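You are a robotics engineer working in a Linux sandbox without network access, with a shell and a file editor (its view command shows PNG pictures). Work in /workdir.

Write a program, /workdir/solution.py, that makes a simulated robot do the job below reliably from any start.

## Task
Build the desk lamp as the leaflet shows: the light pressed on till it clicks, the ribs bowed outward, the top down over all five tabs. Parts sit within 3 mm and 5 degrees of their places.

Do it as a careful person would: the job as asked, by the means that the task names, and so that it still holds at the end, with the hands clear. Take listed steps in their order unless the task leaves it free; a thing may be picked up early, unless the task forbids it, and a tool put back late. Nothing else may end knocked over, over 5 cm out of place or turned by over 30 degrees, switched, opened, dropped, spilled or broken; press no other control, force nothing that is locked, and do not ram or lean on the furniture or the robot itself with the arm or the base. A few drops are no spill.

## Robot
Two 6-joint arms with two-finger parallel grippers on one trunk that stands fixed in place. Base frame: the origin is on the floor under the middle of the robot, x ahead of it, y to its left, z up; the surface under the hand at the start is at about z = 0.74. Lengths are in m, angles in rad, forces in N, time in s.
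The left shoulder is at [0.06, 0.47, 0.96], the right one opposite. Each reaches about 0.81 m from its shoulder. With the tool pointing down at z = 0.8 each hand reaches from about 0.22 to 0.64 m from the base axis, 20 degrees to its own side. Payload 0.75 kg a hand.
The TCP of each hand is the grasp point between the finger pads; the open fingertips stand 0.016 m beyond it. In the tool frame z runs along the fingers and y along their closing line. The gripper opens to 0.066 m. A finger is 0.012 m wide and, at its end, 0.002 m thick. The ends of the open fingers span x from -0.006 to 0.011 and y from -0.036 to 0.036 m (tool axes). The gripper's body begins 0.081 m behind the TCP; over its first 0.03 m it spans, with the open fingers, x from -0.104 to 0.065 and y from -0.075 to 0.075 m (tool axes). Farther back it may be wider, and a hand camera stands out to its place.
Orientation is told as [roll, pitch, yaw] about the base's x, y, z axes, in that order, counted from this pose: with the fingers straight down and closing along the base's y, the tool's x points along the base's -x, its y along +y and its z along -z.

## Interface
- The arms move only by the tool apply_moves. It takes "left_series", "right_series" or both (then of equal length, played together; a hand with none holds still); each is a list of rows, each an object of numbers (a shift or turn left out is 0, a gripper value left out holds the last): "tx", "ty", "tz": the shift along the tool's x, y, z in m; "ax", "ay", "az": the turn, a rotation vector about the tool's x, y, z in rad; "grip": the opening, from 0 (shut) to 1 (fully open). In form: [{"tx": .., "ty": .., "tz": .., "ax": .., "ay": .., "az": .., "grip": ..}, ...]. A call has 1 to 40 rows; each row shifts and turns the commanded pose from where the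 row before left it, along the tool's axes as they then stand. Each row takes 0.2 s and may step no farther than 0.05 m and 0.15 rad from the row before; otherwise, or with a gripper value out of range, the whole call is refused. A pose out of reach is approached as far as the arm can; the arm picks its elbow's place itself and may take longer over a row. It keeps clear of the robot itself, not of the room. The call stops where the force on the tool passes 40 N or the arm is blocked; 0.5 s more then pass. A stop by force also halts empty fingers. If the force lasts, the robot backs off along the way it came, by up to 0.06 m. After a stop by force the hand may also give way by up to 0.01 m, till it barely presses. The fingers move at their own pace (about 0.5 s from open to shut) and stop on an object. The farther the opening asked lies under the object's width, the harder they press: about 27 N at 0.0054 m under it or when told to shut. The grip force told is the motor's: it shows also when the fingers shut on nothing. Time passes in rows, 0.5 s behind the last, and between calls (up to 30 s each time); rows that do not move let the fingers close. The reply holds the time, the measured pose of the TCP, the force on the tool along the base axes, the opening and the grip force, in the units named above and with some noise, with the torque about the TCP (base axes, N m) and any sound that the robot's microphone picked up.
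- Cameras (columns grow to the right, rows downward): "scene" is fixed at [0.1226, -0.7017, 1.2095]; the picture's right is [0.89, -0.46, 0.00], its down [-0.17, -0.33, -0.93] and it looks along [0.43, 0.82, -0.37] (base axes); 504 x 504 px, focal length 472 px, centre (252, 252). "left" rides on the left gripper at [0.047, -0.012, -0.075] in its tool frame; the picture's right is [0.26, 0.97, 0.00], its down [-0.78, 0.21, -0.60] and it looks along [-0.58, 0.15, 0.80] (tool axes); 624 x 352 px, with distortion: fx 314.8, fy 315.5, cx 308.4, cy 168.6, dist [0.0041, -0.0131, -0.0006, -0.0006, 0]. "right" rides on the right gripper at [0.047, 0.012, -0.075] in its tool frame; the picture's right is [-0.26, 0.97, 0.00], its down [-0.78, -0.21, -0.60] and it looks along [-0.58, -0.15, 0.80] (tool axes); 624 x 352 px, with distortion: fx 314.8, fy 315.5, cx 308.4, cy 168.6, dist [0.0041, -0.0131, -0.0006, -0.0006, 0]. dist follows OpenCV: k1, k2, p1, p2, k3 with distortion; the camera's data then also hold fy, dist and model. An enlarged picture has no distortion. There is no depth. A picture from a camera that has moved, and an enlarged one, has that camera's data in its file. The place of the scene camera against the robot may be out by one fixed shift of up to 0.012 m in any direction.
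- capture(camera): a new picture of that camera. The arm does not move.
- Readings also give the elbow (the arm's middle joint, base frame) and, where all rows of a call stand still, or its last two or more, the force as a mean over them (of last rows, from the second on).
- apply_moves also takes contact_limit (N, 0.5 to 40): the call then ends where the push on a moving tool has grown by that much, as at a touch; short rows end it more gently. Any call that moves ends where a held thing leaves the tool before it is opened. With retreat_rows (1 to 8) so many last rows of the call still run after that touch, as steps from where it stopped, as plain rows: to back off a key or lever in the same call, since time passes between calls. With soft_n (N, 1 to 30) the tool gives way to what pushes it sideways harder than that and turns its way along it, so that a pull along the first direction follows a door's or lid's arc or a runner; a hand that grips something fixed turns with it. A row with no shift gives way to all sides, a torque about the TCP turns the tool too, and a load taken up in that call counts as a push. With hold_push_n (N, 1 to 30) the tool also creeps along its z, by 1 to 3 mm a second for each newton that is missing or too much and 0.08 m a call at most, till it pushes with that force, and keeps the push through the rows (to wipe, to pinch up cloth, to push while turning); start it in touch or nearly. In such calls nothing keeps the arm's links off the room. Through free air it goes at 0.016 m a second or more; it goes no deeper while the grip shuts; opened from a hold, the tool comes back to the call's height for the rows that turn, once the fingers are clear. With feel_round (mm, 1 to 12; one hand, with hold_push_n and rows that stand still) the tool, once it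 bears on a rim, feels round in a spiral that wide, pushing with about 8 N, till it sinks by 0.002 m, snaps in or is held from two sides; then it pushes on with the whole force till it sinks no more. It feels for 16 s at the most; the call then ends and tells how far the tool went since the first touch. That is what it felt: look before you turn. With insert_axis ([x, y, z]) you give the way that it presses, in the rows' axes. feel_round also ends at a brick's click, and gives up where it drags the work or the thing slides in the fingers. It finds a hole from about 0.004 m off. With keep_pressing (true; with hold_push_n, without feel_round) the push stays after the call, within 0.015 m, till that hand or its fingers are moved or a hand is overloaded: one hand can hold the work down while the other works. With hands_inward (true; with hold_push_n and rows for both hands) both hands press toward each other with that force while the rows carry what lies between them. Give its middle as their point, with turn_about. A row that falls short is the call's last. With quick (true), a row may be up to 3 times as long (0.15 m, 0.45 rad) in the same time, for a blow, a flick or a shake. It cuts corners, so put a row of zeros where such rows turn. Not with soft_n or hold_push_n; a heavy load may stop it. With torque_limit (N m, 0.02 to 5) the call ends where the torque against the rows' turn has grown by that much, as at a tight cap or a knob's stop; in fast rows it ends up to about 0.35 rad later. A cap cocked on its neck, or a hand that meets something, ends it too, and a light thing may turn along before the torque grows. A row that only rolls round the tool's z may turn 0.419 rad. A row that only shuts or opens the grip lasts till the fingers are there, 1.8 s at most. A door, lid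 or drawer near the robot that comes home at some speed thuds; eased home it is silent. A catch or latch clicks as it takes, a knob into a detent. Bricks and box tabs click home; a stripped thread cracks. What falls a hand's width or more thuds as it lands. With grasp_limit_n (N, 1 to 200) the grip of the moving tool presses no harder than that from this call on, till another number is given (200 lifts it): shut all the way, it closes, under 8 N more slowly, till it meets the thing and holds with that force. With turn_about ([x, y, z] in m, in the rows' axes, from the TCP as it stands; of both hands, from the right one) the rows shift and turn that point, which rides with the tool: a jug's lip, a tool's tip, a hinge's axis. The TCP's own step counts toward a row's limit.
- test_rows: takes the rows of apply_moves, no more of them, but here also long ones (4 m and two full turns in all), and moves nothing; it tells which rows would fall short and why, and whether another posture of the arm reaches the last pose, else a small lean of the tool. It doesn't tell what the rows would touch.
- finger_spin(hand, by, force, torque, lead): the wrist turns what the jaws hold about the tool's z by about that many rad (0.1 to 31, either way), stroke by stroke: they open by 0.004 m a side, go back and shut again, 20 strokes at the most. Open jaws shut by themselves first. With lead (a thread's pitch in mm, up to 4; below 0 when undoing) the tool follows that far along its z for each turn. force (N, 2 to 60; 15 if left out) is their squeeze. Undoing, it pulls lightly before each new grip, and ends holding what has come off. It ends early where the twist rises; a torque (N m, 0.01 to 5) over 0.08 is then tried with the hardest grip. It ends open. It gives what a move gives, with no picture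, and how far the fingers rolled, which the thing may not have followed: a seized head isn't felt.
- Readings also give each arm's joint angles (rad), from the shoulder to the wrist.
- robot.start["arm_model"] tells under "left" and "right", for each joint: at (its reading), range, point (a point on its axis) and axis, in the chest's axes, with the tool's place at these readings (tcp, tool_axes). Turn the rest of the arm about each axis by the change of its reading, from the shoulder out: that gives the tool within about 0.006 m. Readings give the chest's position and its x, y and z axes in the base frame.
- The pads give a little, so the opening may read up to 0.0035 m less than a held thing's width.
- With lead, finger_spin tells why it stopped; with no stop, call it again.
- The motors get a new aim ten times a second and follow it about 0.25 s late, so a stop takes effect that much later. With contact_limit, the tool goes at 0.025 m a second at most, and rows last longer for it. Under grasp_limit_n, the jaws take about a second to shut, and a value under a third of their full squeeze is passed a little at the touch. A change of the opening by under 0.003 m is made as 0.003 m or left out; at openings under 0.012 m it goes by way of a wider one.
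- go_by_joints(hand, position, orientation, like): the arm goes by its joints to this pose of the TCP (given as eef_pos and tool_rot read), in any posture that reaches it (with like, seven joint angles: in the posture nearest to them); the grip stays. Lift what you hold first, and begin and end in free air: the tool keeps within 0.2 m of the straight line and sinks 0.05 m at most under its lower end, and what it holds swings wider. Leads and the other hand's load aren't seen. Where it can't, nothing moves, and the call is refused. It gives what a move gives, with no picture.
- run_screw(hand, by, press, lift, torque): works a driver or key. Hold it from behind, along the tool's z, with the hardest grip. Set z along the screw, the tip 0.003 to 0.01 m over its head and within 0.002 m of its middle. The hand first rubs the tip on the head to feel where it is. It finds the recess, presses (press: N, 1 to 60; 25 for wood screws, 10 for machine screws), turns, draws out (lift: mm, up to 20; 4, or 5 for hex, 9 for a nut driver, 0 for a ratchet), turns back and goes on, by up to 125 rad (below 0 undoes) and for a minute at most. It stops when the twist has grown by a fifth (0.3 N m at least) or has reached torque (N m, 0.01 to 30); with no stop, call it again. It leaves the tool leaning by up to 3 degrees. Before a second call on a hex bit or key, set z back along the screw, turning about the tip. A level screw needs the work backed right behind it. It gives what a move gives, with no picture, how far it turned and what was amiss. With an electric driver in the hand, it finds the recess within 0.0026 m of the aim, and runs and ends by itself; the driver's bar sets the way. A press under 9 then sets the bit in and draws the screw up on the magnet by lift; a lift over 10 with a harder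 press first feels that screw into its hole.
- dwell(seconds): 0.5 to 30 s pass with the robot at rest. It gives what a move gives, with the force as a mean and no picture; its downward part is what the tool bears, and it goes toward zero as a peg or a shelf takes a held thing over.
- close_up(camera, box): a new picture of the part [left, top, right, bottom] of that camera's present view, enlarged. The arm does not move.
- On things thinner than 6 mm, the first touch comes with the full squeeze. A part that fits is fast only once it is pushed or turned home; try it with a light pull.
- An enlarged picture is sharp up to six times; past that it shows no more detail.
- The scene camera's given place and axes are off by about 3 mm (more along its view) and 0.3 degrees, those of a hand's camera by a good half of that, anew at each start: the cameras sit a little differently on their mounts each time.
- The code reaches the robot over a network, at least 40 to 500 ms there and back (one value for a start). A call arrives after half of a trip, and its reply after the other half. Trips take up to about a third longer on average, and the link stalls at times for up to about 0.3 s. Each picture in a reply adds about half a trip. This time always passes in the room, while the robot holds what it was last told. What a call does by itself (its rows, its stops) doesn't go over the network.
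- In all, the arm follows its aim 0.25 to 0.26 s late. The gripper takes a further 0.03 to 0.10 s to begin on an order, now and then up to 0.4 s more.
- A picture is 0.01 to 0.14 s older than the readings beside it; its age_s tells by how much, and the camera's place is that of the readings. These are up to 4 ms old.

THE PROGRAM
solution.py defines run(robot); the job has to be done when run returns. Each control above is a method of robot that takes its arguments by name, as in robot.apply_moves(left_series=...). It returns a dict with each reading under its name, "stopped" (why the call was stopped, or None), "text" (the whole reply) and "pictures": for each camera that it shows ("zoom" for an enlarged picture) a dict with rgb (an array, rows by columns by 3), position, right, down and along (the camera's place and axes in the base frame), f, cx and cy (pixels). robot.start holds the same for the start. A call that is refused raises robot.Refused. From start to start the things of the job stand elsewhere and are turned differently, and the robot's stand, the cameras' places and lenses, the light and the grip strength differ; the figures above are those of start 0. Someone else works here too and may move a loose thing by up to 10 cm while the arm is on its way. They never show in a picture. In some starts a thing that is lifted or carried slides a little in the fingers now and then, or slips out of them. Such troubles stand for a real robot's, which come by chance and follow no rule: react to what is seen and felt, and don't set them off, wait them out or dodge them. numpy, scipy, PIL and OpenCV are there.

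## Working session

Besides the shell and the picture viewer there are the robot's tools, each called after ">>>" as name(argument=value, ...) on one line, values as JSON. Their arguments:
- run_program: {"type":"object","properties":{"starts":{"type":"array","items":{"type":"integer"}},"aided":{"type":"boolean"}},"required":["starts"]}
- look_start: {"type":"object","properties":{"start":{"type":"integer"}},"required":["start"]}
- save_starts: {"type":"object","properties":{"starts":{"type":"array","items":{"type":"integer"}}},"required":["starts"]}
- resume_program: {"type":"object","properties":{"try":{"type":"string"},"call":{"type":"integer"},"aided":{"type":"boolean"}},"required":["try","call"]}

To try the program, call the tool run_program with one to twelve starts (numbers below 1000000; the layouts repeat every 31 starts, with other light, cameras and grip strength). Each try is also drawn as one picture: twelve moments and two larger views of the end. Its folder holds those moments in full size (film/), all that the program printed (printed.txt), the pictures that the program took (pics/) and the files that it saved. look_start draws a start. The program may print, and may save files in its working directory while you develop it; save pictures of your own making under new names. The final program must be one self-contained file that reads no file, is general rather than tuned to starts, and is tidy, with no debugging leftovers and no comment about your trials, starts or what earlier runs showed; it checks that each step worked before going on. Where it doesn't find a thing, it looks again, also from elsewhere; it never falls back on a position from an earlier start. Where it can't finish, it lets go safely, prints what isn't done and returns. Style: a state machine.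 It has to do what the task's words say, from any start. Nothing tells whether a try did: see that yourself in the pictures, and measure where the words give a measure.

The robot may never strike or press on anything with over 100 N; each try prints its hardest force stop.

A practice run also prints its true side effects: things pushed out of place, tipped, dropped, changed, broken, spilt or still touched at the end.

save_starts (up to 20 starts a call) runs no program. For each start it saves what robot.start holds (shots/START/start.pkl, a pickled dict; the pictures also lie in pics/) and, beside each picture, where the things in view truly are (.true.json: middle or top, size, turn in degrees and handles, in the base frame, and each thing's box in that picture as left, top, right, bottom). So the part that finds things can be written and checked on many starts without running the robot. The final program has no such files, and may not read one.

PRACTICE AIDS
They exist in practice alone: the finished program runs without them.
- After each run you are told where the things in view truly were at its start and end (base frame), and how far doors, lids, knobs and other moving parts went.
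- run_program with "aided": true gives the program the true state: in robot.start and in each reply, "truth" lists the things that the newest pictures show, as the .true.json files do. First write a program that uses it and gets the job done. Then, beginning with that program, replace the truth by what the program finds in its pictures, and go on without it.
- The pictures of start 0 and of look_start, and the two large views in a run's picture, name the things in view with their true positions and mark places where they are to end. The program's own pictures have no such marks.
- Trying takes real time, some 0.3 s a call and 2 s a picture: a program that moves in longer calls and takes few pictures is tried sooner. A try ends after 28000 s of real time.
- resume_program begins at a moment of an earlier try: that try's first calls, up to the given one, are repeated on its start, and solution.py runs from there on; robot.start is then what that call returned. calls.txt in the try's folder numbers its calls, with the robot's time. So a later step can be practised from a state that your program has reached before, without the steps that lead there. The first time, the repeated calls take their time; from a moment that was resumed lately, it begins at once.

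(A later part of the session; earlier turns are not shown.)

>>> run_program(starts=[6,7,12,16,17,18,28,1], aided=true)

```text
start 6: the program ran to its end; ended at 1042 s after 678 calls; force stops 0; side effects: none; picture: runs/041_start6/film.png
truly, at the start (base frame, m): lamp base middle [0.619, 0.098, 0.756], turned 81.0 degrees; shade tube middle [0.385, 0.279, 0.795], turned -164.0 degrees; plywood rib middle [0.42, 0.099, 0.816], turned 148.0 degrees; plywood rib middle [0.396, 0.06, 0.816], turned 148.0 degrees; plywood rib middle [0.372, 0.021, 0.816], turned 148.0 degrees; plywood rib middle [0.348, -0.018, 0.816], turned 148.0 degrees; plywood rib middle [0.323, -0.057, 0.816], turned 148.0 degrees; lamp top middle [0.591, 0.643, 0.753], turned 50.0 degrees; puck light middle [0.271, 0.311, 0.753], turned -42.0 degrees; slotted block middle [0.378, 0.018, 0.75], turned -122.0 degrees
truly, at the end (base frame, m): lamp base middle [0.495, 0.299, 0.756], turned 91.0 degrees; shade tube middle [0.495, 0.3, 0.82], turned -155.0 degrees; plywood rib middle [0.513, 0.247, 0.82], turned -71.0 degrees; plywood rib middle [0.451, 0.266, 0.82], turned -143.0 degrees; plywood rib middle [0.45, 0.331, 0.82], turned 145.0 degrees; plywood rib middle [0.511, 0.352, 0.82], turned 73.0 degrees; plywood rib middle [0.549, 0.3, 0.82], turned 1.0 degrees; lamp top middle [0.495, 0.299, 0.892], turned -53.0 degrees; slotted block middle [0.346, 0.042, 0.75], turned -122.0 degrees
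place_base: the left camera cannot get a view of its work
place_base: the base is not where it was
fetch_block: the right arm fell short: out of reach
return_block: the right arm fell short: out of reach
return_block: the right arm fell short: out of reach
return_block: the right arm fell short: out of reach
return_block: the right arm fell short: out of reach
return_block: the right arm fell short: out of reach
return_block: the right arm fell short: out of reach
return_block: the right arm fell short: out of reach
return_block: the right arm fell short: out of reach
return_block: the right arm fell short: out of reach
return_block: the right arm fell short: out of reach
Not done: the block is not back in its place

start 7: the program ran to its end; ended at 701 s after 419 calls; force stops 0; side effects: none; picture: runs/041_start7/film.png
truly, at the start (base frame, m): lamp base middle [0.483, 0.012, 0.756], turned -84.0 degrees; shade tube middle [0.329, 0.025, 0.795], turned 179.0 degrees; plywood rib middle [0.512, -0.118, 0.816], turned -167.0 degrees; plywood rib middle [0.523, -0.162, 0.816], turned -167.0 degrees; plywood rib middle [0.533, -0.207, 0.816], turned -167.0 degrees; plywood rib middle [0.544, -0.252, 0.816], turned -167.0 degrees; plywood rib middle [0.554, -0.297, 0.816], turned -167.0 degrees; lamp top middle [0.405, 0.184, 0.753], turned -2.0 degrees; puck light middle [0.557, 0.141, 0.753], turned -127.0 degrees; slotted block middle [0.54, -0.206, 0.75], turned -77.0 degrees
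truly, at the end (base frame, m): lamp base middle [0.376, 0.291, 0.756], turned -104.0 degrees; shade tube middle [0.385, 0.276, 0.825], turned -160.0 degrees; plywood rib middle [0.241, 0.151, 0.761], turned 11.0 degrees; plywood rib middle [0.347, 0.245, 0.82], turned -121.0 degrees; plywood rib middle [0.348, 0.308, 0.828], turned 163.0 degrees; plywood rib middle [0.373, 0.346, 0.82], turned 94.0 degrees; plywood rib middle [0.427, 0.312, 0.82], turned 22.0 degrees; lamp top middle [0.553, 0.298, 0.753], turned 19.0 degrees; puck light middle [0.38, 0.286, 0.784], turned -128.0 degrees; slotted block middle [0.336, 0.078, 0.75], turned -80.0 degrees
set_rib: the base is not where it was
recover: the rib does not stand in its slot
Not done: the top is not on the lamp, 1 of the ribs are not in the base, the block is not back in its place

start 12: the program ran to its end; ended at 4000 s after 1583 calls; force stops 0; side effects: none; picture: runs/041_start12/film.png
truly, at the start (base frame, m): lamp base middle [0.325, 0.133, 0.756], turned -176.0 degrees; shade tube middle [0.561, 0.191, 0.795], turned -163.0 degrees; plywood rib middle [0.501, 0.036, 0.816], turned 164.0 degrees; plywood rib middle [0.488, -0.009, 0.816], turned 164.0 degrees; plywood rib middle [0.475, -0.053, 0.816], turned 164.0 degrees; plywood rib middle [0.462, -0.097, 0.816], turned 164.0 degrees; plywood rib middle [0.449, -0.141, 0.816], turned 164.0 degrees; lamp top middle [0.673, 0.46, 0.753], turned -41.0 degrees; puck light middle [0.398, 0.263, 0.753], turned -61.0 degrees; slotted block middle [0.482, -0.055, 0.75], turned -106.0 degrees
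truly, at the end (base frame, m): lamp base middle [0.439, 0.286, 0.756], turned -174.0 degrees; shade tube middle [0.561, 0.191, 0.795], turned -163.0 degrees; plywood rib middle [0.501, 0.036, 0.816], turned 164.0 degrees; plywood rib middle [0.488, -0.009, 0.816], turned 164.0 degrees; plywood rib middle [0.475, -0.053, 0.816], turned 164.0 degrees; plywood rib middle [0.462, -0.097, 0.816], turned 164.0 degrees; plywood rib middle [0.449, -0.141, 0.816], turned 164.0 degrees; lamp top middle [0.673, 0.46, 0.753], turned -41.0 degrees; puck light middle [0.357, 0.405, 0.753], turned -41.0 degrees; leaflet middle [0.751, 0.02, 0.873], turned -82.0 degrees; slotted block middle [0.482, -0.055, 0.75], turned -106.0 degrees
Not done: the light is not on the lamp, the tube is not on the lamp, the top is not on the lamp, 5 of the ribs are not in the base

start 16: the program ran to its end; ended at 719 s after 452 calls; force stops 0; side effects: none; picture: runs/041_start16/film.png
truly, at the start (base frame, m): lamp base middle [0.5, 0.259, 0.756], turned 81.0 degrees; shade tube middle [0.345, 0.314, 0.795], turned 9.0 degrees; plywood rib middle [0.465, 0.089, 0.816], turned 153.0 degrees; plywood rib middle [0.444, 0.049, 0.816], turned 153.0 degrees; plywood rib middle [0.423, 0.008, 0.816], turned 153.0 degrees; plywood rib middle [0.402, -0.033, 0.816], turned 153.0 degrees; plywood rib middle [0.381, -0.074, 0.816], turned 153.0 degrees; lamp top middle [0.39, 0.558, 0.753], turned 164.0 degrees; puck light middle [0.579, 0.116, 0.753], turned 154.0 degrees; slotted block middle [0.429, 0.005, 0.75], turned -117.0 degrees
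truly, at the end (base frame, m): lamp base middle [0.475, 0.287, 0.756], turned 83.0 degrees; shade tube middle [0.474, 0.288, 0.82], turned 13.0 degrees; plywood rib middle [0.486, 0.234, 0.82], turned -79.0 degrees; plywood rib middle [0.427, 0.26, 0.82], turned -151.0 degrees; plywood rib middle [0.435, 0.324, 0.82], turned 137.0 degrees; plywood rib middle [0.498, 0.337, 0.82], turned 65.0 degrees; plywood rib middle [0.529, 0.281, 0.82], turned -7.0 degrees; lamp top middle [0.475, 0.287, 0.892], turned 155.0 degrees
take_rib: it found no way there; nothing moved
The lamp is built.

start 17: the program ran to its end; ended at 716 s after 393 calls; force stops 0; side effects: none; picture: runs/041_start17/film.png
truly, at the start (base frame, m): lamp base middle [0.421, 0.152, 0.756], turned 76.0 degrees; shade tube middle [0.396, 0.009, 0.795], turned -89.0 degrees; plywood rib middle [0.57, -0.165, 0.816], turned 166.0 degrees; plywood rib middle [0.559, -0.21, 0.816], turned 166.0 degrees; plywood rib middle [0.547, -0.254, 0.816], turned 166.0 degrees; plywood rib middle [0.536, -0.299, 0.816], turned 166.0 degrees; plywood rib middle [0.525, -0.343, 0.816], turned 166.0 degrees; lamp top middle [0.571, 0.415, 0.753], turned 66.0 degrees; puck light middle [0.593, 0.084, 0.753], turned -98.0 degrees
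truly, at the end (base frame, m): lamp base middle [0.423, 0.251, 0.756], turned 83.0 degrees; shade tube middle [0.424, 0.251, 0.82], turned -164.0 degrees; plywood rib middle [0.434, 0.197, 0.82], turned -79.0 degrees; plywood rib middle [0.376, 0.224, 0.82], turned -151.0 degrees; plywood rib middle [0.383, 0.288, 0.82], turned 137.0 degrees; plywood rib middle [0.446, 0.301, 0.82], turned 65.0 degrees; plywood rib middle [0.478, 0.245, 0.82], turned -7.0 degrees; lamp top middle [0.423, 0.251, 0.892], turned 11.0 degrees; slotted block middle [0.555, -0.25, 0.75], turned -103.0 degrees
The lamp is built.

start 18: the program ran to its end; ended at 800 s after 487 calls; force stops 0; side effects: none; picture: runs/041_start18/film.png
truly, at the start (base frame, m): lamp base middle [0.537, -0.007, 0.756], turned 56.0 degrees; shade tube middle [0.344, 0.26, 0.795], turned -20.0 degrees; plywood rib middle [0.561, -0.171, 0.816], turned -172.0 degrees; plywood rib middle [0.568, -0.216, 0.816], turned -172.0 degrees; plywood rib middle [0.575, -0.262, 0.816], turned -172.0 degrees; plywood rib middle [0.581, -0.307, 0.816], turned -172.0 degrees; plywood rib middle [0.588, -0.353, 0.816], turned -172.0 degrees; lamp top middle [0.571, 0.318, 0.753], turned 35.0 degrees; puck light middle [0.424, 0.157, 0.753], turned -4.0 degrees
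truly, at the end (base frame, m): lamp base middle [0.446, 0.292, 0.756], turned 39.0 degrees; shade tube middle [0.446, 0.292, 0.82], turned 2.0 degrees; plywood rib middle [0.481, 0.25, 0.82], turned -51.0 degrees; plywood rib middle [0.416, 0.246, 0.82], turned -123.0 degrees; plywood rib middle [0.393, 0.306, 0.82], turned 165.0 degrees; plywood rib middle [0.443, 0.347, 0.82], turned 93.0 degrees; plywood rib middle [0.497, 0.312, 0.82], turned 21.0 degrees; lamp top middle [0.446, 0.293, 0.892], turned -33.0 degrees; slotted block middle [0.58, -0.26, 0.75], turned -81.0 degrees
take_part: the tube is not where it was
The lamp is built.

start 28: the program ran to its end; ended at 615 s after 378 calls; force stops 0; side effects: none; picture: runs/041_start28/film.png
truly, at the start (base frame, m): lamp base middle [0.536, 0.16, 0.756], turned 80.0 degrees; shade tube middle [0.562, 0.328, 0.795], turned -163.0 degrees; plywood rib middle [0.483, 0.002, 0.816], turned 173.0 degrees; plywood rib middle [0.478, -0.044, 0.816], turned 173.0 degrees; plywood rib middle [0.472, -0.09, 0.816], turned 173.0 degrees; plywood rib middle [0.467, -0.135, 0.816], turned 173.0 degrees; plywood rib middle [0.462, -0.181, 0.816], turned 173.0 degrees; lamp top middle [0.541, 0.484, 0.753], turned -114.0 degrees; puck light middle [0.313, 0.176, 0.753], turned 172.0 degrees
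truly, at the end (base frame, m): lamp base middle [0.441, 0.265, 0.756], turned 82.0 degrees; shade tube middle [0.442, 0.264, 0.82], turned -151.0 degrees; plywood rib middle [0.451, 0.211, 0.82], turned -80.0 degrees; plywood rib middle [0.393, 0.239, 0.82], turned -152.0 degrees; plywood rib middle [0.402, 0.303, 0.82], turned 136.0 degrees; plywood rib middle [0.465, 0.314, 0.82], turned 64.0 degrees; plywood rib middle [0.496, 0.257, 0.82], turned -8.0 degrees; lamp top middle [0.442, 0.265, 0.892], turned 154.0 degrees
The lamp is built.

start 1: the program ran to its end; ended at 824 s after 467 calls; force stops 0; side effects: none; picture: runs/041_start1/film.png
truly, at the start (base frame, m): lamp base middle [0.53, 0.079, 0.756], turned -87.0 degrees; shade tube middle [0.359, 0.116, 0.795], turned -89.0 degrees; plywood rib middle [0.466, -0.159, 0.816], turned 168.0 degrees; plywood rib middle [0.456, -0.204, 0.816], turned 168.0 degrees; plywood rib middle [0.447, -0.249, 0.816], turned 168.0 degrees; plywood rib middle [0.437, -0.294, 0.816], turned 168.0 degrees; plywood rib middle [0.428, -0.339, 0.816], turned 168.0 degrees; lamp top middle [0.456, 0.291, 0.753], turned -80.0 degrees; puck light middle [0.587, -0.049, 0.753], turned -113.0 degrees; slotted block middle [0.453, -0.251, 0.75], turned -102.0 degrees
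truly, at the end (base frame, m): lamp base middle [0.439, 0.267, 0.756], turned -114.0 degrees; shade tube middle [0.439, 0.267, 0.82], turned -68.0 degrees; plywood rib middle [0.467, 0.219, 0.82], turned -60.0 degrees; plywood rib middle [0.403, 0.226, 0.82], turned -131.0 degrees; plywood rib middle [0.389, 0.289, 0.82], turned 156.0 degrees; plywood rib middle [0.444, 0.321, 0.82], turned 84.0 degrees; plywood rib middle [0.493, 0.278, 0.82], turned 13.0 degrees; lamp top middle [0.439, 0.267, 0.892], turned -114.0 degrees; slotted block middle [0.454, -0.25, 0.75], turned -101.0 degrees
The lamp is built.
```

```bash
cd /workdir/runs; cat 041_start6/notes.txt | cut -c1-330 | grep -v "settle\|creep" | head -230
```

```text
0|0 == survey real 0
14|13   spotted base 0.964 [596.7 88.7 765.0]
17|17   sight left 1.000 0.967 208 d [17.7 5.4 -4.6] tilt 3.0 rise 3.6
21|23   sight left 1.000 0.958 203 d [0.5 2.8 -0.6] tilt 0.509 rise -0.667
25|30   sight left 1.000 0.897 192 d [-1.23 -0.04 -0.68] tilt 0.390 rise 1.394
29|35   sight left 1.000 0.843 177 d [0.04 -0.44 0.18] tilt 0.124 rise 0.213
33|41   sight right 1.000 0.962 202 d [-5.2 -20.5 -8.4] tilt 3.5 rise 2.8
36|45   sight right 0.982 0.986 206 d [-0.38 0.38 -0.93] tilt 0.400 rise 0.391
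39|49   sight right 0.893 0.961 199 d [1.5 0.4 -0.2] tilt 0.201 rise 0.906
39|49   spotted block 0.579 [388.0 24.0 760.0]
39|49   spotted light 1.000 [278.6 315.4 740.0]
39|49   spotted tube 0.844 [392.2 284.3 740.0]
39|49   spotted top 1.000 [593.7 654.7 746.0]
39|49 == decide real 99
39|49 == place_base real 99
39|49 !! TROUBLE place_base the left camera cannot get a view of its work
39|49 == recover real 100
41|69 == survey real 112
54|81   spotted base 1.000 [631.0 107.0 765.0]
57|85   sight left 1.000 0.880 191 d [-1.7 0.6 0.2] tilt 0.167 rise 0.536
61|91   sight left 1.000 0.925 196 d [0.55 0.34 -0.00] tilt 0.217 rise 0.622
61|91   spotted block 0.382 [383.7 21.0 760.0]
64|110   spotted block 0.817 [384.8 19.6 760.0]
64|110   spotted light 1.000 [277.1 313.8 740.0]
64|110   spotted tube 0.797 [390.1 281.7 740.0]
64|110   spotted top 1.000 [595.8 650.6 746.0]
64|110 == decide real 182
64|110 == place_base real 182
68|118   measure base 1.000 [0.88 0.87] 185 d [-0.01 -0.78 -0.55] tilt 0.260
74|128   measure base -0.083 [0.08] 14 d [-0.6 2.4 -0.5] tilt 0.118
74|128 !! TROUBLE place_base the base is not where it was
74|128 == recover real 205
80|136 == survey real 212
94|150   spotted base 0.964 [558.0 117.0 765.0]
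97|153   sight left 1.000 0.923 204 d [-2.7 0.9 -0.2] tilt 0.111 rise 0.132
101|159   sight left 0.964 0.899 195 d [-0.25 1.17 -0.16] tilt 0.385 rise 1.961
101|159   spotted block 0.762 [386.0 19.3 760.0]
101|159   spotted light 1.000 [279.0 312.3 740.0]
101|159   spotted tube 0.812 [389.9 282.5 740.0]
101|159   spotted top 0.982 [595.0 648.0 746.0]
101|159 == decide real 261
101|159 == place_base real 261
106|179   measure base 1.000 [0.87 0.88] 188 d [-0.59 -0.99 -0.45] tilt 0.183
113|191   measure base 0.411 [0.79 0.76] 108 d [-0.70 1.25 -0.55] tilt 0.282
114|193   at grasp [-0.3 2.4 -0.9] [-0.33 -0.16 -0.05]
115|194   gripped base 15.4 33.2
116|194   measure base 0.321 [0.78] 126 d [1.01 -0.55 -0.39] tilt 0.327
116|194   in hand base [4.4 0.1 19.3]
117|199   slid [-15.3 -2.0 -0.9] 15.4
121|205 == study_base real 311
125|211   sight left 1.000 0.923 240 d [1.8 -0.9 -1.6] tilt 0.394 rise 2.7
129|217   sight left 0.982 0.861 204 d [-0.67 0.35 -1.04] tilt 0.182 rise 1.272
133|223   sight left 0.964 0.876 204 d [-0.23 -0.09 -0.60] tilt 0.189 rise 0.821
137|230   sight left 1.000 0.899 214 d [0.49 -0.59 -0.45] tilt 0.208 rise 0.826
141|237   sight left 0.982 0.878 202 d [-0.45 -0.05 -0.24] tilt 0.136 rise 0.341
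141|237 == decide real 351
141|237 == take_part real 351
146|243   measure light 1.000 [0.95 0.96] 73 d [-2.6 1.7 0.5] tilt 0.074
153|254   measure light 0.958 [0.94 0.96] 78 d [-1.43 0.30 1.43] tilt 0.064
154|257   at grasp [1.8 -0.8 1.3] [0.12 0.31 0.09]
155|258   gripped light 47.3 32.2
156|258   measure light 0.875 [0.75 0.80] 55 d [-0.9 -0.5 1.6] tilt 0.099
156|258   in hand light [0.8 -0.0 20.6]
156|258 == press_light real 378
156|258   bring at 0.893
159|265   base here 0.883 68 [-0.5 -0.2 -0.2 0.4 -0.1 -2.7]
159|265   held 0.757 53 [0.3 -0.2 -0.2 -8.1 -8.4 0.0]
163|273   sink 3.0 [-0.1 -0.2 6.2] [-0.10 -0.14 -0.11] [-1.30 -0.70 1.20]
164|274   push 8 [0.0 -0.2 5.7] [1.6 -0.8 8.7]
165|276   push 12 [-0.1 0.1 4.7] [2.2 -1.1 10.9]
166|277   >> None | heard: snap
166|277   push 16 [-0.17 0.04 0.21] [3.5 -1.9 12.4]
170|282 == decide real 414
170|282 == take_part real 414
175|287   measure tube 0.656 [0.95 0.95] 137 d [-0.4 0.1 2.3] tilt 0.432
181|296   measure tube 0.562 [0.92 0.97] 115 d [-0.8 0.3 2.0] tilt 0.286
182|298   at grasp [1.16 0.12 1.09] [-0.05 0.14 0.26]
183|300   gripped tube 55.4 9.7
184|300   measure tube 0.594 [0.88 0.85] 102 d [-0.6 0.7 2.1] tilt 0.176
184|300   in hand tube [1.5 -0.1 103.0]
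184|300 == set_round real 435
184|300   bring at 0.906
187|305   base here 0.915 43 [0.25 0.11 -0.51 -0.36 0.68 0.74]
187|305   held 0.913 115 [-0.14 0.08 -0.21 0.20 -1.50 -0.75]
190|311   sink 15.0 [-1.6 0.7 14.6] [0.17 0.12 0.07] [-2.0 1.2 -1.5]
191|312   sink 11.0 [-2.5 1.1 10.8] [0.23 0.39 0.10] [-1.20 0.60 -1.30]
192|314   sink -3.5 [-0.61 0.56 1.18] [-0.00 -0.22 -0.03] [-3.4 1.8 -0.1]
200|324   seated tube 0.944 136 [-0.05 0.62 1.14] 0.300
200|324 == decide real 467
200|324 == fetch_block real 467
205|330   measure block 0.722 [0.61 0.62] 313 d [-3.3 3.0 0.4] tilt 0.376
205|330   posture 0.930 True
208|336   measure block 0.657 [0.82 0.84] 100 d [3.3 -3.7 3.3] tilt 0.386
210|338   measure block 0.657 [0.85 0.88] 115 d [-4.1 2.0 2.1] tilt 0.046
212|341   measure block 0.587 [0.87 0.85] 104 d [-0.5 0.8 3.0] tilt 0.094
217|350   >> None | right hand out of reach, approached as far as the arm can: row 5 (row 5: the arm would meet the robot's body; short by 0.003 m and 0.0 rad)
217|350 !! TROUBLE fetch_block the right arm fell short: out of reach
217|350 == recover real 502
221|353   >> None | right hand out of reach, approached as far as the arm can: row 1 (row 1: the arm would meet the robot's body; short by 0.011 m and 0.0 rad)
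223|355 == survey real 510
236|368   spotted base 0.821 [503.0 302.0 765.0]
239|371   sight left 0.875 0.907 166 d [-0.08 -0.10 -0.24] tilt 0.193 rise 0.390
242|375   sight left 0.500 0.803 114 d [0.42 0.20 -0.02] tilt 0.486 rise 2.1
242|375   spotted block 0.650 [350.4 42.4 760.0]
242|375   spotted top 1.000 [594.0 651.0 746.0]
242|375 == decide real 556
242|375 == take_rib real 556
245|392   measure block 0.710 [0.51 0.53] 256 d [2.9 -2.1 3.0] tilt 1.756
251|401   rib 0.623 48 [4.0 -0.0 -0.6] [-0.06 0.04 0.24] [3.0 3.0 3.0 3.0 3.0 3.0 3.0]
255|409   rib 0.596 53 [-0.03 0.53 -1.16] [0.13 -0.41 -0.08] [3.0 3.0 0.0 3.0 0.0 3.0 3.0]
255|409   before [1.4 1.4 -0.5 -5.0 -0.6 0.8]
257|412 == set_rib real 589
257|412   bring at 0.996
260|422   base here 0.852 69 [0.2 -0.1 -0.2 -2.8 -1.9 2.7]
260|422   held 0.805 140 [-0.6 -0.1 -0.1 -1.2 14.3 -2.4]
261|422   held 0.986 136 [-0.7 -0.2 -0.4 -1.3 13.7 -0.2]
261|422   slot 1.000 78 [0.23 -0.05 0.02 0.00 0.11 -0.72]
265|430   sink 10.5 [-0.8 -0.3 10.7] [0.02 0.10 -0.00] [0.80 -0.60 -1.30]
266|432   sink 6.5 [-0.6 -0.2 5.7] [0.04 0.04 -0.00] [0.90 0.10 -1.20]
267|434   sink -3.0 [-0.53 -0.22 -1.27] [-0.01 -0.02 -0.02] [-2.4 0.4 0.2]
272|439   stands 0.878 237 [0.5 0.1 -3.2] [0.27 -1.11 -0.30]
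272|439 == decide real 625
272|439 == take_rib real 625
275|445   measure block 0.759 [0.52 0.52] 233 d [0.0 0.6 2.5] tilt 1.530
281|454   rib 0.639 53 [2.5 0.1 -0.9] [-0.05 0.23 0.11] [3.0 3.0 3.0 3.0 3.0 3.0 3.0]
284|459   rib 0.636 56 [-0.08 0.40 -0.89] [0.14 -0.55 -0.21] [3.0 3.0 0.0 3.0 0.0 3.0 3.0]
284|459   before [0.8 -0.2 -0.1 0.4 -8.3 -4.2]
286|463 == set_rib real 644
286|463   bring at 1.006
289|471   base here 0.875 49 [0.0 0.5 -0.5 5.4 2.0 6.4]
289|471   held 0.896 146 [-0.3 -0.1 -0.2 -0.7 16.9 -2.1]
290|471   held 0.971 133 [-0.2 -0.2 -0.4 -1.0 14.0 -1.2]
290|471   slot 1.000 69 [0.1 -0.2 0.0 0.0 0.0 -4.4]
294|479   sink 10.5 [-0.4 0.1 9.2] [0.02 0.08 0.06] [-0.10 -0.10 -0.10]
295|481   sink 6.5 [-0.7 -0.2 4.7] [0.01 0.12 0.10] [2.4 -1.6 0.1]
296|483   sink -3.0 [-0.2 -1.1 -1.8] [-0.08 -0.01 -0.04] [0.3 0.2 2.8]
301|488   stands 0.915 260 [-0.1 -0.0 -1.6] [-0.23 -0.03 -0.30]
301|488 == decide real 683
301|488 == take_rib real 683
304|493   measure block 0.751 [0.49 0.51] 190 d [0.3 1.9 0.6] tilt 1.085
309|500   rib 0.642 52 [2.2 0.8 -0.3] [-0.04 -0.01 -0.35] [3.0 3.0 3.0 3.0 3.0 3.0 3.0]
312|504   rib 0.632 55 [0.73 0.75 0.08] [0.17 -0.58 0.02] [3.0 3.0 0.0 3.0 1.0 3.0 3.0]
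312|504   before [0.3 0.9 1.5 -3.6 -6.3 0.3]
314|508 == set_rib real 704
314|508   bring at 1.004
317|516   base here 0.918 67 [-0.2 -0.2 -0.3 -1.2 6.7 1.8]
317|516   held 0.857 144 [-0.6 -0.2 0.1 -3.0 21.5 -2.3]
318|516   held 0.985 135 [-0.7 -0.2 -0.2 -1.6 19.4 -0.8]
318|516   slot 0.984 122 [-0.03 0.02 0.00 -0.00 0.01 -0.67]
322|524   sink 10.5 [-0.5 -0.4 11.8] [-0.06 0.21 0.14] [-2.1 0.1 0.5]
323|526   sink 6.5 [0.3 0.0 5.4] [0.05 -0.04 0.20] [1.2 -0.8 -2.4]
324|528   sink -3.0 [-0.38 -0.14 -1.12] [0.04 0.04 0.21] [-1.40 0.00 1.20]
329|534   stands 0.859 220 [0.7 -0.5 -3.0] [-0.23 -0.53 -0.14]
329|534 == decide real 746
329|534 == take_rib real 746
332|537   measure block 0.790 [0.50 0.53] 174 d [1.36 1.17 -0.94] tilt 0.697
337|544   rib 0.700 56 [2.6 1.5 0.2] [-0.00 -0.14 -0.84] [3.0 3.0 3.0 3.0 3.0 3.0 3.0]
341|551   rib 0.636 56 [-0.26 0.78 0.50] [0.14 -0.43 -0.00] [3.0 3.0 0.0 3.0 0.0 3.0 3.0]
341|551   before [1.0 1.1 -0.1 -2.2 -5.1 -1.6]
343|555 == set_rib real 770
343|555   bring at 1.013
346|563   base here 0.917 66 [-0.3 -1.2 0.2 -5.4 2.4 2.5]
346|563   held 0.923 155 [0.5 -0.1 0.1 -0.5 16.4 -4.2]
347|563   held 0.978 133 [0.3 -0.2 -0.1 -1.4 17.9 -1.6]
347|563   slot 0.979 141 [0.1 -0.1 0.0 -0.0 0.1 -2.0]
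351|571   sink 10.5 [0.6 1.5 11.9] [0.20 0.18 -0.18] [0.8 0.0 2.6]
352|573   sink 6.5 [0.6 1.3 11.7] [0.27 0.24 -0.16] [-2.4 0.6 2.5]
355|576   base here 0.932 55 [-0.5 -0.8 -0.1 -4.3 2.0 3.5]
355|576   held 0.884 153 [-0.2 -0.2 -0.4 -2.1 2.7 -3.4]
356|576   held 1.000 137 [-0.4 -0.2 -0.8 -1.6 3.2 -0.4]
356|576   slot 0.582 39 [0.1 -0.6 0.0 0.0 -0.0 -40.4]
359|582   sink 10.5 [-0.6 0.7 10.7] [-0.03 0.00 -0.04] [1.30 -1.40 -0.60]
360|584   sink 6.5 [-1.0 0.5 9.3] [0.19 0.17 0.03] [-0.40 0.30 -1.00]
361|586   sink -3.0 [-1.2 0.7 -2.7] [-0.04 0.01 0.06] [-1.30 1.00 -0.80]
366|592   stands 0.908 246 [-1.9 0.7 -2.1] [-0.01 0.34 1.34]
366|592 == decide real 823
366|592 == take_rib real 823
369|595   measure block 0.806 [0.50 0.49] 124 d [-2.0 0.4 0.8] tilt 0.652
374|602   rib 0.647 55 [1.5 -0.4 -0.4] [-0.03 -0.05 -0.35] [3.0 3.0 3.0 3.0 3.0 3.0 3.0]
377|607   rib 0.678 59 [-0.77 0.73 -0.79] [0.19 -0.56 -0.27] [3.0 3.0 3.0 3.0 0.0 3.0 3.0]
377|607   before [1.7 -0.2 0.8 -3.0 -8.7 -2.7]
379|611 == set_rib real 845
379|611   bring at 1.004
382|621   base here 0.900 27 [0.2 -0.7 -0.2 1.5 -1.5 4.6]
382|621   held 0.868 138 [-1.4 -0.1 0.2 -1.1 26.1 -3.9]
383|621   held 0.978 134 [-1.5 -0.2 -0.0 -1.0 25.2 -1.0]
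383|621   slot 0.912 73 [0.5 0.1 -0.0 -0.0 -0.0 2.0]
387|630   sink 10.5 [0.7 -0.1 12.1] [0.05 -0.10 -0.01] [0.10 0.90 0.20]
388|632   sink 6.5 [0.9 1.6 11.9] [0.30 -0.27 0.02] [-1.5 1.2 3.2]
391|635   base here 0.970 32 [-0.0 -0.6 -0.1 0.1 -0.8 4.6]
391|635   held 0.918 145 [-0.3 -0.2 0.1 -3.0 6.8 -2.3]
392|635   held 0.956 130 [-0.3 -0.2 -0.1 -2.1 3.4 0.4]
392|635   slot 0.912 73 [-0.2 -0.1 -0.0 0.0 -0.0 -2.4]
396|643   sink 10.5 [0.9 0.0 12.9] [0.05 -0.17 0.04] [0.10 -1.00 0.00]
397|645   sink 6.5 [-0.1 1.1 11.5] [0.21 -0.25 0.16] [-2.2 0.5 3.6]
400|648   base here 0.886 31 [0.1 -0.7 -0.3 -0.2 0.7 4.4]
400|648   held 0.907 147 [-0.2 0.0 -0.0 -0.3 3.0 -3.7]
401|648   held 0.957 132 [-0.3 -0.0 -0.2 -0.1 3.8 -1.3]
401|648   slot 0.938 135 [-0.2 -0.1 0.0 -0.0 0.0 -2.8]
405|656   sink 10.5 [0.9 -0.1 11.3] [-0.14 -0.07 -0.13] [0.70 -1.10 0.20]
406|658   sink 6.5 [0.4 -0.4 5.5] [-0.12 -0.07 -0.11] [-1.10 -1.00 -0.80]
407|660   sink -3.0 [1.1 0.4 -2.1] [-0.11 -0.07 -0.12] [-0.2 -0.6 2.4]
412|665   stands 0.804 229 [1.30 0.14 0.47] [0.09 0.15 -0.17]
412|665 == decide real 918
412|665 == take_part real 918
417|671   measure top 1.000 [0.90 0.90] 181 d [-1.7 -0.9 -0.9] tilt 0.160
423|681   measure top 0.607 [0.97 0.96] 120 d [-0.6 -1.7 -0.6] tilt 0.110
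424|683   at grasp [-0.3 1.7 -1.3] [-0.05 0.17 -0.11]
425|684   gripped top 32.2 32.9
426|684   measure top 0.554 [0.95 0.94] 93 d [-1.04 1.16 -0.43] tilt 0.049
426|684   in hand top [3.2 0.1 21.3]
426|684 == set_round real 941
426|684   bring at 0.945
429|694   held 0.888 87 [0.03 -0.02 -0.22 -0.96 -0.36 -1.21]
433|702   sink 7.0 [-1.1 -0.6 7.0] [-0.08 0.15 0.01] [1.9 -1.3 -0.9]
434|703   sink 3.0 [-1.2 -0.6 2.8] [-0.19 0.21 0.01] [-0.80 1.10 -1.00]
435|705   sink -3.5 [0.04 0.46 -0.74] [0.02 -0.07 0.03] [0.2 -0.2 2.4]
441|712   seated top 0.535 107 [-0.60 0.24 -1.23] 0.378
441|712 == decide real 981
441|712 == return_block real 981
445|716   measure block 0.976 [0.93 0.93] 191 d [-1.9 3.0 2.0] tilt 0.138
445|716   posture 0.930 True
447|722   >> None | right hand out of reach, approached as far as the arm can: row 7 (row 7: the arm would meet the robot's body; short by 0.01 m and 0.0 rad)
447|722 !! TROUBLE return_block the right arm fell short: out of reach
447|722 == recover real 995
453|730 == survey real 1001
466|743   spotted block 0.822 [352.3 44.9 760.0]
466|743 == decide real 1027
466|743 == return_block real 1027
470|752   measure block 0.964 [0.93 0.92] 189 d [-2.1 -0.2 1.6] tilt 0.184
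```

```bash
cd /workdir/runs; cat 041_start12/notes.txt | cut -c1-250 | head -90
```

```text
0|0 == survey real 0
14|15   spotted base 1.000 [336.1 120.3 765.0]
17|20   sight left 1.000 0.950 247 d [-6.1 2.0 -3.7] tilt 1.373 rise 0.456
20|24   sight left 1.000 0.965 218 d [5.5 -2.5 1.3] tilt 0.919 rise 3.0
24|30   sight left 1.000 0.956 216 d [-1.8 1.2 0.1] tilt 0.647 rise 2.4
29|38   sight right 1.000 0.935 202 d [25.3 -7.4 -8.5] tilt 4.0 rise 2.0
32|43   sight right 1.000 0.967 204 d [3.4 2.7 2.0] tilt 0.372 rise 0.887
32|43   spotted block 0.561 [472.0 -68.0 760.0]
32|43   spotted light 1.000 [393.5 252.8 740.0]
32|43   spotted tube 0.750 [554.5 177.7 740.0]
32|43   spotted top 1.000 [678.0 448.0 746.0]
32|43 == decide real 87
32|43 == place_base real 87
32|43   shift light left [355.0 400.0 740.0] (0, 0.0)
38|72   measure light 1.000 [0.93 0.97] 74 d [-0.69 0.19 0.72] tilt 0.079
43|82    settle left [0.86 0.30 0.40] [-0.12 0.09 -0.12] trim [0.00 0.19 -1.29 0.00 0.00 0.00]
44|82   measure light 0.958 [0.97 0.94] 78 d [0.44 0.72 0.83] tilt 0.085
45|84   at grasp [2.6 -1.0 1.8] [0.06 0.51 0.11]
46|86   gripped light 47.9 33.1
47|86   measure light 0.875 [0.84 0.77] 59 d [-1.21 -0.01 1.02] tilt 0.137
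47|86   in hand light [0.9 -0.1 20.3]
47|86   bring at 0.773
53|98 == decide real 143
53|98 == place_base real 143
58|104   measure base 0.964 [0.05 0.93] 216 d [-10.4 -17.4 0.0] tilt 0.105
63|114    settle left [-0.20 -0.10 0.30] [-0.05 0.02 0.14] trim [0.00 -0.46 -0.71 0.00 0.00 0.00]
64|114   measure base 0.518 [0.98 0.97] 91 d [0.69 -0.20 -0.33] tilt 0.158
65|117   at grasp [1.13 -0.12 0.60] [-0.08 0.18 0.12]
66|118   gripped base 15.5 33.0
67|118   measure base 0.464 [0.97 0.94] 91 d [-0.26 0.06 -0.68] tilt 0.188
67|118   in hand base [2.4 0.0 16.4]
68|123   slid [-16.3 -16.4 -0.5] 15.5
72|129 == study_base real 183
76|135   sight left 1.000 0.935 243 d [-0.17 -0.92 0.20] tilt 0.246 rise 0.446
80|141   sight left 1.000 0.945 224 d [-0.10 0.67 0.62] tilt 0.424 rise 1.693
84|147   sight left 1.000 0.937 223 d [-0.39 0.81 0.49] tilt 0.454 rise 1.863
88|156   sight left 1.000 0.958 228 d [0.14 -0.51 0.55] tilt 0.357 rise 1.272
92|162   sight left 1.000 0.917 220 d [-0.39 0.53 0.25] tilt 0.246 rise 0.854
92|162 == decide real 224
92|162 == place_base real 224
97|170   measure base 1.000 [0.94 0.92] 220 d [0.13 0.11 0.06] tilt 0.102
102|180    settle left [0.30 -0.51 -0.13] [0.14 0.06 0.16] trim [0.00 -0.19 -0.91 0.00 0.00 0.00]
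103|180   measure base 0.518 [0.95 0.96] 131 d [0.90 -0.21 -0.67] tilt 0.207
104|182   at grasp [0.40 -0.52 0.10] [0.10 0.14 0.19]
105|183   gripped base 15.5 32.9
106|183   measure base 0.446 [0.95 0.98] 95 d [-0.58 0.16 -0.79] tilt 0.136
106|183   in hand base [3.4 0.0 16.5]
107|185   slid [-17.5 -15.1 -0.7] 15.5
111|191 == study_base real 256
115|197   sight left 1.000 0.931 242 d [-0.05 -0.73 0.06] tilt 0.159 rise 0.203
119|203   sight left 1.000 0.949 225 d [0.07 0.94 0.24] tilt 0.178 rise 0.721
123|210   sight left 1.000 0.937 223 d [-0.55 0.80 0.26] tilt 0.172 rise 0.809
127|218   sight left 1.000 0.911 216 d [0.10 -0.59 0.28] tilt 0.185 rise 0.611
131|225   sight left 1.000 0.950 228 d [-0.18 -0.06 0.03] tilt 0.116 rise 0.277
131|225 == decide real 295
131|225 == place_base real 295
136|232   measure base 1.000 [0.93 0.95] 224 d [0.02 0.08 0.10] tilt 0.045
141|242    settle left [0.28 0.57 0.66] [-0.04 0.05 0.10] trim [0.00 -0.78 -1.30 0.00 0.00 0.00]
142|242   measure base 0.518 [0.96 0.95] 135 d [0.46 0.03 -0.63] tilt 0.161
143|245   at grasp [0.88 0.45 -0.05] [-0.11 0.27 0.16]
144|246   gripped base 15.5 32.8
145|246   measure base 0.446 [0.99 0.99] 94 d [-0.04 0.24 -0.68] tilt 0.110
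145|246   in hand base [2.9 0.0 16.5]
146|248   slid [-18.0 -13.6 -0.7] 15.5
150|254 == study_base real 328
154|260   sight left 1.000 0.935 243 d [-0.22 -0.95 0.11] tilt 0.107 rise 0.108
158|266   sight left 1.000 0.954 226 d [0.30 0.04 0.09] tilt 0.102 rise 0.139
162|272   sight left 1.000 0.945 224 d [-0.17 0.11 0.14] tilt 0.202 rise 0.387
166|281   sight left 1.000 0.958 227 d [-0.93 0.36 0.25] tilt 0.371 rise 1.960
170|288   sight left 1.000 0.946 227 d [-0.02 -0.43 0.06] tilt 0.101 rise 0.379
170|288 == decide real 364
170|288 == place_base real 364
175|296   measure base 1.000 [0.96 0.96] 226 d [0.57 -0.18 0.07] tilt 0.008
180|306    settle left [-0.65 0.32 -0.91] [0.04 -0.15 0.09] trim [0.00 0.03 -0.78 0.00 0.00 0.00]
181|306   measure base 0.500 [0.96 0.93] 132 d [0.03 0.27 -0.54] tilt 0.103
182|308   at grasp [1.01 0.43 0.08] [-0.01 0.06 0.12]
183|310   gripped base 15.5 32.9
184|310   measure base 0.429 [0.93 0.98] 99 d [-0.19 0.19 -0.54] tilt 0.206
184|310   in hand base [2.1 -0.1 16.5]
185|312   slid [-18.0 -13.7 -0.7] 15.5
189|318 == study_base real 398
193|323   sight left 1.000 0.935 243 d [-0.17 -1.10 0.01] tilt 0.054 rise 0.025
197|330   sight left 1.000 0.937 222 d [0.02 0.31 0.27] tilt 0.179 rise 0.394
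201|336   sight left 1.000 0.929 221 d [-0.29 0.46 -0.10] tilt 0.136 rise 0.361
205|345   sight left 1.000 0.932 221 d [0.35 -0.35 0.30] tilt 0.084 rise 0.367
209|352   sight left 1.000 0.933 223 d [0.01 -0.03 -0.09] tilt 0.117 rise 0.186
209|352 == decide real 438
209|352 == place_base real 438
214|360   measure base 1.000 [0.94 0.94] 222 d [-0.03 0.03 -0.07] tilt 0.052
219|370    settle left [1.7 -0.5 1.2] [0.06 0.46 0.02] trim [0.00 -1.06 -1.36 0.00 0.00 0.00]
```

```bash
cd /workdir/runs; cat 041_start7/notes.txt | cut -c1-300 | grep -v "creep" | tail -120
```

```text
255|432   held 0.849 141 [-0.8 0.1 -0.4 0.1 20.9 -1.9]
256|432   held 0.976 121 [-0.7 0.0 -0.6 0.3 16.7 -1.2]
256|432   slot 0.938 135 [0.21 -0.12 0.02 -0.00 0.09 -1.37]
258|436    settle left [0.04 -0.49 1.35] [-0.22 0.14 -0.30] trim [0.0 -0.6 -3.7 0.0 0.0 0.0]
259|438    settle left [-1.18 -0.46 0.61] [0.02 -0.12 -0.38] trim [0.0 -1.2 -4.0 0.0 0.0 0.0]
260|440   sink 10.5 [-0.6 0.5 10.1] [0.00 -0.02 0.12] [-0.70 0.40 -0.60]
261|442   sink 6.5 [-0.6 0.1 5.3] [-0.02 -0.02 0.08] [0.70 0.20 -0.80]
262|444   sink -3.0 [-0.58 -0.15 -1.49] [-0.03 0.05 -0.01] [-0.70 0.50 0.10]
267|450   stands 0.916 228 [0.67 -0.09 -0.24] [-0.02 0.05 -0.18]
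267|450 == decide real 608
267|450 == take_rib real 608
270|455   measure block 0.785 [0.47 0.47] 176 d [-0.29 0.18 1.10] tilt 1.048
274|462    settle left [0.3 -3.1 -1.7] [0.43 -0.18 0.11] trim [0.0 -2.3 0.6 0.0 0.0 0.0]
275|464    settle left [1.3 0.9 3.2] [-0.15 0.09 0.11] trim [0.0 -2.8 -4.2 0.0 0.0 0.0]
276|464   rib 0.641 50 [2.1 2.2 -0.5] [0.26 0.10 -0.04] [3.0 3.0 3.0 3.0 3.0 3.0 3.0]
278|469    settle left [-1.9 -2.6 -1.4] [0.60 -0.30 -0.16] trim [0.0 -2.8 -1.5 0.0 0.0 0.0]
279|471    settle left [-1.8 -2.7 -2.2] [0.44 -0.16 -0.18] trim [0.0 -3.2 3.4 0.0 0.0 0.0]
280|471   rib 0.663 55 [-0.3 -1.9 -0.9] [-0.18 -0.07 -0.28] [3.0 3.0 3.0 3.0 3.0 3.0 0.0]
280|471   before [-1.4 -4.4 -3.2 10.9 -4.1 -8.0]
282|475 == set_rib real 629
282|475   bring at 1.015
285|483   base here 0.921 70 [-0.6 -0.2 -0.4 -0.9 2.5 4.3]
285|483   held 0.850 142 [-1.1 -0.1 -0.2 -3.1 23.4 -1.5]
286|483   held 0.907 88 [-0.6 -0.0 -0.4 -0.5 12.3 -1.1]
286|483   slot 0.893 75 [-0.1 -0.1 0.0 -0.0 0.0 -2.7]
288|487    settle left [1.36 0.45 0.47] [-0.02 0.18 -0.10] trim [0.0 -2.6 1.6 0.0 0.0 0.0]
289|489    settle left [-0.16 -1.00 0.26] [0.08 -0.16 -0.25] trim [0.0 -2.7 1.2 0.0 0.0 0.0]
290|491   sink 10.5 [0.1 0.5 13.4] [0.11 0.38 -0.12] [-0.3 0.7 3.1]
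291|493   sink 6.5 [-4.5 0.9 12.7] [0.14 1.13 -0.11] [-0.3 1.7 9.2]
294|496   base here 0.949 74 [-0.9 -0.3 -0.2 0.7 1.9 2.6]
294|496   held 0.801 141 [3.7 -0.4 -0.6 -12.9 -6.0 0.7]
295|496   held 0.820 73 [3.5 -0.2 -0.6 -10.5 -4.5 -5.4]
295|496   slot 0.788 67 [-0.1 -0.1 0.0 -0.0 0.0 -2.0]
297|501    settle left [-0.4 0.3 1.6] [-0.07 -0.04 -0.03] trim [0.0 -4.9 0.6 0.0 0.0 0.0]
298|503   sink 10.5 [0.2 -0.1 11.9] [-0.02 0.05 0.12] [-1.0 0.9 3.2]
299|505   sink 6.5 [-3.5 0.6 11.5] [0.16 0.87 0.05] [-0.6 1.6 2.3]
302|509   base here 0.911 72 [-0.6 -0.5 -0.0 1.7 1.2 2.9]
302|509   held 0.786 143 [2.8 -0.3 -0.8 -4.7 -17.5 5.2]
303|509   held 0.800 72 [2.4 0.0 -0.8 -1.5 -14.4 -1.7]
303|509   slot 0.741 60 [0.0 -0.1 0.0 0.0 0.0 -1.5]
305|513    settle left [-0.27 1.14 -0.51] [0.02 -0.16 0.02] trim [0.0 -3.4 -0.3 0.0 0.0 0.0]
306|515    settle left [0.72 0.49 0.49] [-0.05 0.02 -0.07] trim [0.0 -3.0 -1.9 0.0 0.0 0.0]
307|517   sink 10.5 [0.3 -0.6 10.7] [-0.07 -0.03 0.10] [-1.2 1.8 -0.1]
308|519   sink 6.5 [-3.2 0.2 9.9] [0.13 0.73 0.11] [0.2 1.3 4.4]
309|521   sink -3.0 [-10.3 1.2 7.8] [0.3 2.1 -0.1] [-1.4 1.2 18.3]
312|525   base here 0.875 70 [-0.8 -0.3 -0.4 0.2 -0.9 3.9]
312|525   held 0.786 99 [7.8 -0.2 -0.6 -9.4 -24.7 17.8]
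313|525   held 0.797 55 [9.0 0.1 -0.8 -3.7 -33.4 33.9]
313|525   slot 0.797 59 [-0.1 -0.2 0.0 0.0 0.1 -3.1]
315|529    settle left [2.0 -0.0 -0.7] [-0.22 0.02 0.11] trim [0.0 -0.0 -4.6 0.0 0.0 0.0]
316|531    settle left [-0.06 -0.34 0.67] [-0.07 -0.09 0.11] trim [0.0 -0.7 -5.1 0.0 0.0 0.0]
317|533   sink 10.5 [1.9 -1.0 8.9] [-0.31 -0.32 -0.18] [-0.1 1.0 -1.9]
318|535   sink 6.5 [-2.2 -0.0 7.8] [-0.12 0.50 -0.20] [-1.1 0.7 2.6]
319|537   sink -3.0 [-9.5 1.4 5.5] [0.3 1.9 -0.1] [-2.8 3.2 16.2]
322|541   base here 0.917 66 [-0.7 -0.3 -0.3 -0.1 0.3 3.4]
322|541   held 0.673 76 [4.7 -0.8 -0.2 -15.7 -11.2 -11.0]
323|541   held 0.952 59 [8.6 -0.5 -0.4 -16.0 -18.9 -3.0]
323|541   slot 1.000 51 [-0.1 -0.1 0.0 0.0 -0.0 -1.8]
325|545    settle left [-1.6 -1.0 0.6] [-0.11 -0.16 -0.06] trim [0.0 -3.2 -2.7 0.0 0.0 0.0]
326|547    settle left [-2.3 -1.0 -0.6] [-0.04 -0.38 0.18] trim [0.0 -4.1 0.1 0.0 0.0 0.0]
327|550   sink 10.5 [2.0 0.1 8.6] [-0.12 -0.28 -0.32] [-1.5 0.4 -0.3]
328|551   sink 6.5 [1.6 0.4 5.1] [-0.04 -0.18 -0.25] [-0.5 0.3 1.9]
329|553   sink -3.0 [-3.6 1.2 3.4] [0.28 0.93 -0.05] [-1.9 1.6 11.0]
334|559   stands 0.452 104 [-0.9 0.0 3.5] [1.1 -2.4 -1.0]
334|559 == decide real 778
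334|559 == take_rib real 778
337|563   measure block 0.801 [0.55 0.50] 186 d [0.7 -0.6 -3.1] tilt 0.497
341|570    settle left [0.59 -1.40 -1.14] [0.40 -0.16 0.26] trim [0.0 -2.7 -0.0 0.0 0.0 0.0]
342|572    settle left [-0.35 0.52 -0.34] [0.14 -0.08 0.10] trim [0.0 -1.2 -1.8 0.0 0.0 0.0]
343|572   rib 0.649 50 [1.48 1.29 0.42] [0.17 -0.05 -0.48] [3.0 3.0 3.0 3.0 3.0 3.0 3.0]
345|578    settle left [0.30 1.10 0.74] [-0.08 0.05 0.08] trim [0.0 -0.8 -4.0 0.0 0.0 0.0]
346|580    settle left [0.15 -0.17 0.13] [0.12 0.07 -0.30] trim [0.0 -0.7 -4.5 0.0 0.0 0.0]
347|580   rib 0.643 54 [1.3 0.0 2.2] [0.01 -0.53 0.05] [3.0 3.0 0.0 3.0 0.0 0.0 0.0]
347|580   before [-0.5 -0.2 2.3 2.1 -8.0 -4.4]
349|584 == set_rib real 805
349|584   bring at 1.011
352|591   base here 0.839 73 [-0.4 -0.9 -0.1 -3.2 -1.6 4.9]
352|591   held 0.852 144 [-0.6 0.0 -0.2 -1.5 24.4 -6.9]
353|591   held 0.971 99 [-0.6 -0.0 -0.4 -0.5 21.5 -2.6]
353|591   slot 0.889 128 [-0.1 -0.3 0.0 -0.0 -0.0 -5.0]
355|596    settle left [-0.33 -0.67 -0.02] [0.02 0.01 0.09] trim [0.0 -1.4 -3.4 0.0 0.0 0.0]
356|598   sink 10.5 [-0.5 -0.0 9.5] [-0.05 0.05 -0.11] [0.9 -0.9 -1.6]
357|600   sink 6.5 [-0.5 -0.5 6.2] [0.08 0.02 -0.08] [-0.70 0.40 -1.00]
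358|602   sink -3.0 [-0.5 0.3 -2.1] [0.24 0.03 -0.09] [0.1 -1.7 1.9]
363|608   stands 0.673 175 [-0.63 0.22 -0.37] [-0.03 0.57 -0.35]
363|608 == decide real 840
363|608 == take_rib real 840
366|611   measure block 0.831 [0.57 0.56] 144 d [-0.2 -1.6 -0.3] tilt 0.590
370|619    settle left [0.66 0.85 0.70] [-0.26 0.19 0.19] trim [0.0 -1.9 -3.9 0.0 0.0 0.0]
371|619   rib 0.575 46 [1.23 0.56 -0.03] [0.09 0.02 -0.67] [3.0 3.0 3.0 3.0 3.0 3.0 3.0]
373|624    settle left [-1.2 -1.2 -2.8] [0.34 -0.15 -0.24] trim [0.0 0.5 -2.0 0.0 0.0 0.0]
374|626    settle left [-2.2 -3.1 -2.4] [0.59 -0.30 -0.19] trim [0.0 1.0 2.1 0.0 0.0 0.0]
375|626   rib 0.487 38 [-0.05 0.14 -0.00] [0.05 0.03 -0.18] [3.0 3.0 3.0 3.0 0.0 3.0 3.0]
375|626   before [-2.2 -3.1 -2.4 9.4 -4.7 -6.5]
377|631 == set_rib real 864
377|631   bring at 1.014
378|638   >> None | heard: pop
380|640   base here 0.000 0 [0.00 0.00 0.00 0.00 0.00 0.00]
380|640 !! TROUBLE set_rib the base is not where it was
380|640 == recover real 880
380|640   bring at 1.008
383|650   held 0.132 20 [-10.4 -2.2 0.6 -15.7 -16.5 -22.9]
383|650   swung 0.689 102 [-27.7 0.0 7.9 -0.0 437.5 -18.8]
384|650   held 0.480 12 [-34.3 0.1 9.4 -1.1 438.2 -17.4]
384|650   slot 0.000 0 [0.00 0.00 0.00 0.00 0.00 0.00]
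386|656    settle left [1.8 0.7 3.6] [-0.42 0.33 0.06] trim [0.0 -3.0 1.0 0.0 0.0 0.0]
387|658    settle left [0.59 -0.45 0.44] [-0.07 0.02 0.11] trim [0.0 -3.9 1.6 0.0 0.0 0.0]
388|660   sink 10.5 [2.1 -1.4 9.6] [-0.16 -0.18 -0.20] [0.40 -0.70 -0.90]
389|661   sink 6.5 [1.3 -1.6 7.3] [-0.12 -0.03 -0.07] [-1.1 -0.4 2.9]
390|663   sink -3.0 [1.7 3.5 0.5] [0.74 -0.02 0.04] [-1.1 0.7 5.0]
395|669   stands 0.000 0 [0.00 0.00 0.00] [0.00 0.00 0.00]
395|669 !! TROUBLE recover the rib does not stand in its slot
395|669 == recover real 919
401|677 == survey real 925
415|692   spotted tube 0.578 [393.5 266.4 765.0]
417|694   lamp 0.531 0.000 0 [3.6 -28.5 -0.0 0.0 0.0 0.0]
417|694   spotted block 1.000 [338.2 74.5 760.0]
417|694   spotted top 0.929 [559.0 297.0 746.0]
417|694 == decide real 959
417|694 == give_up real 959
```

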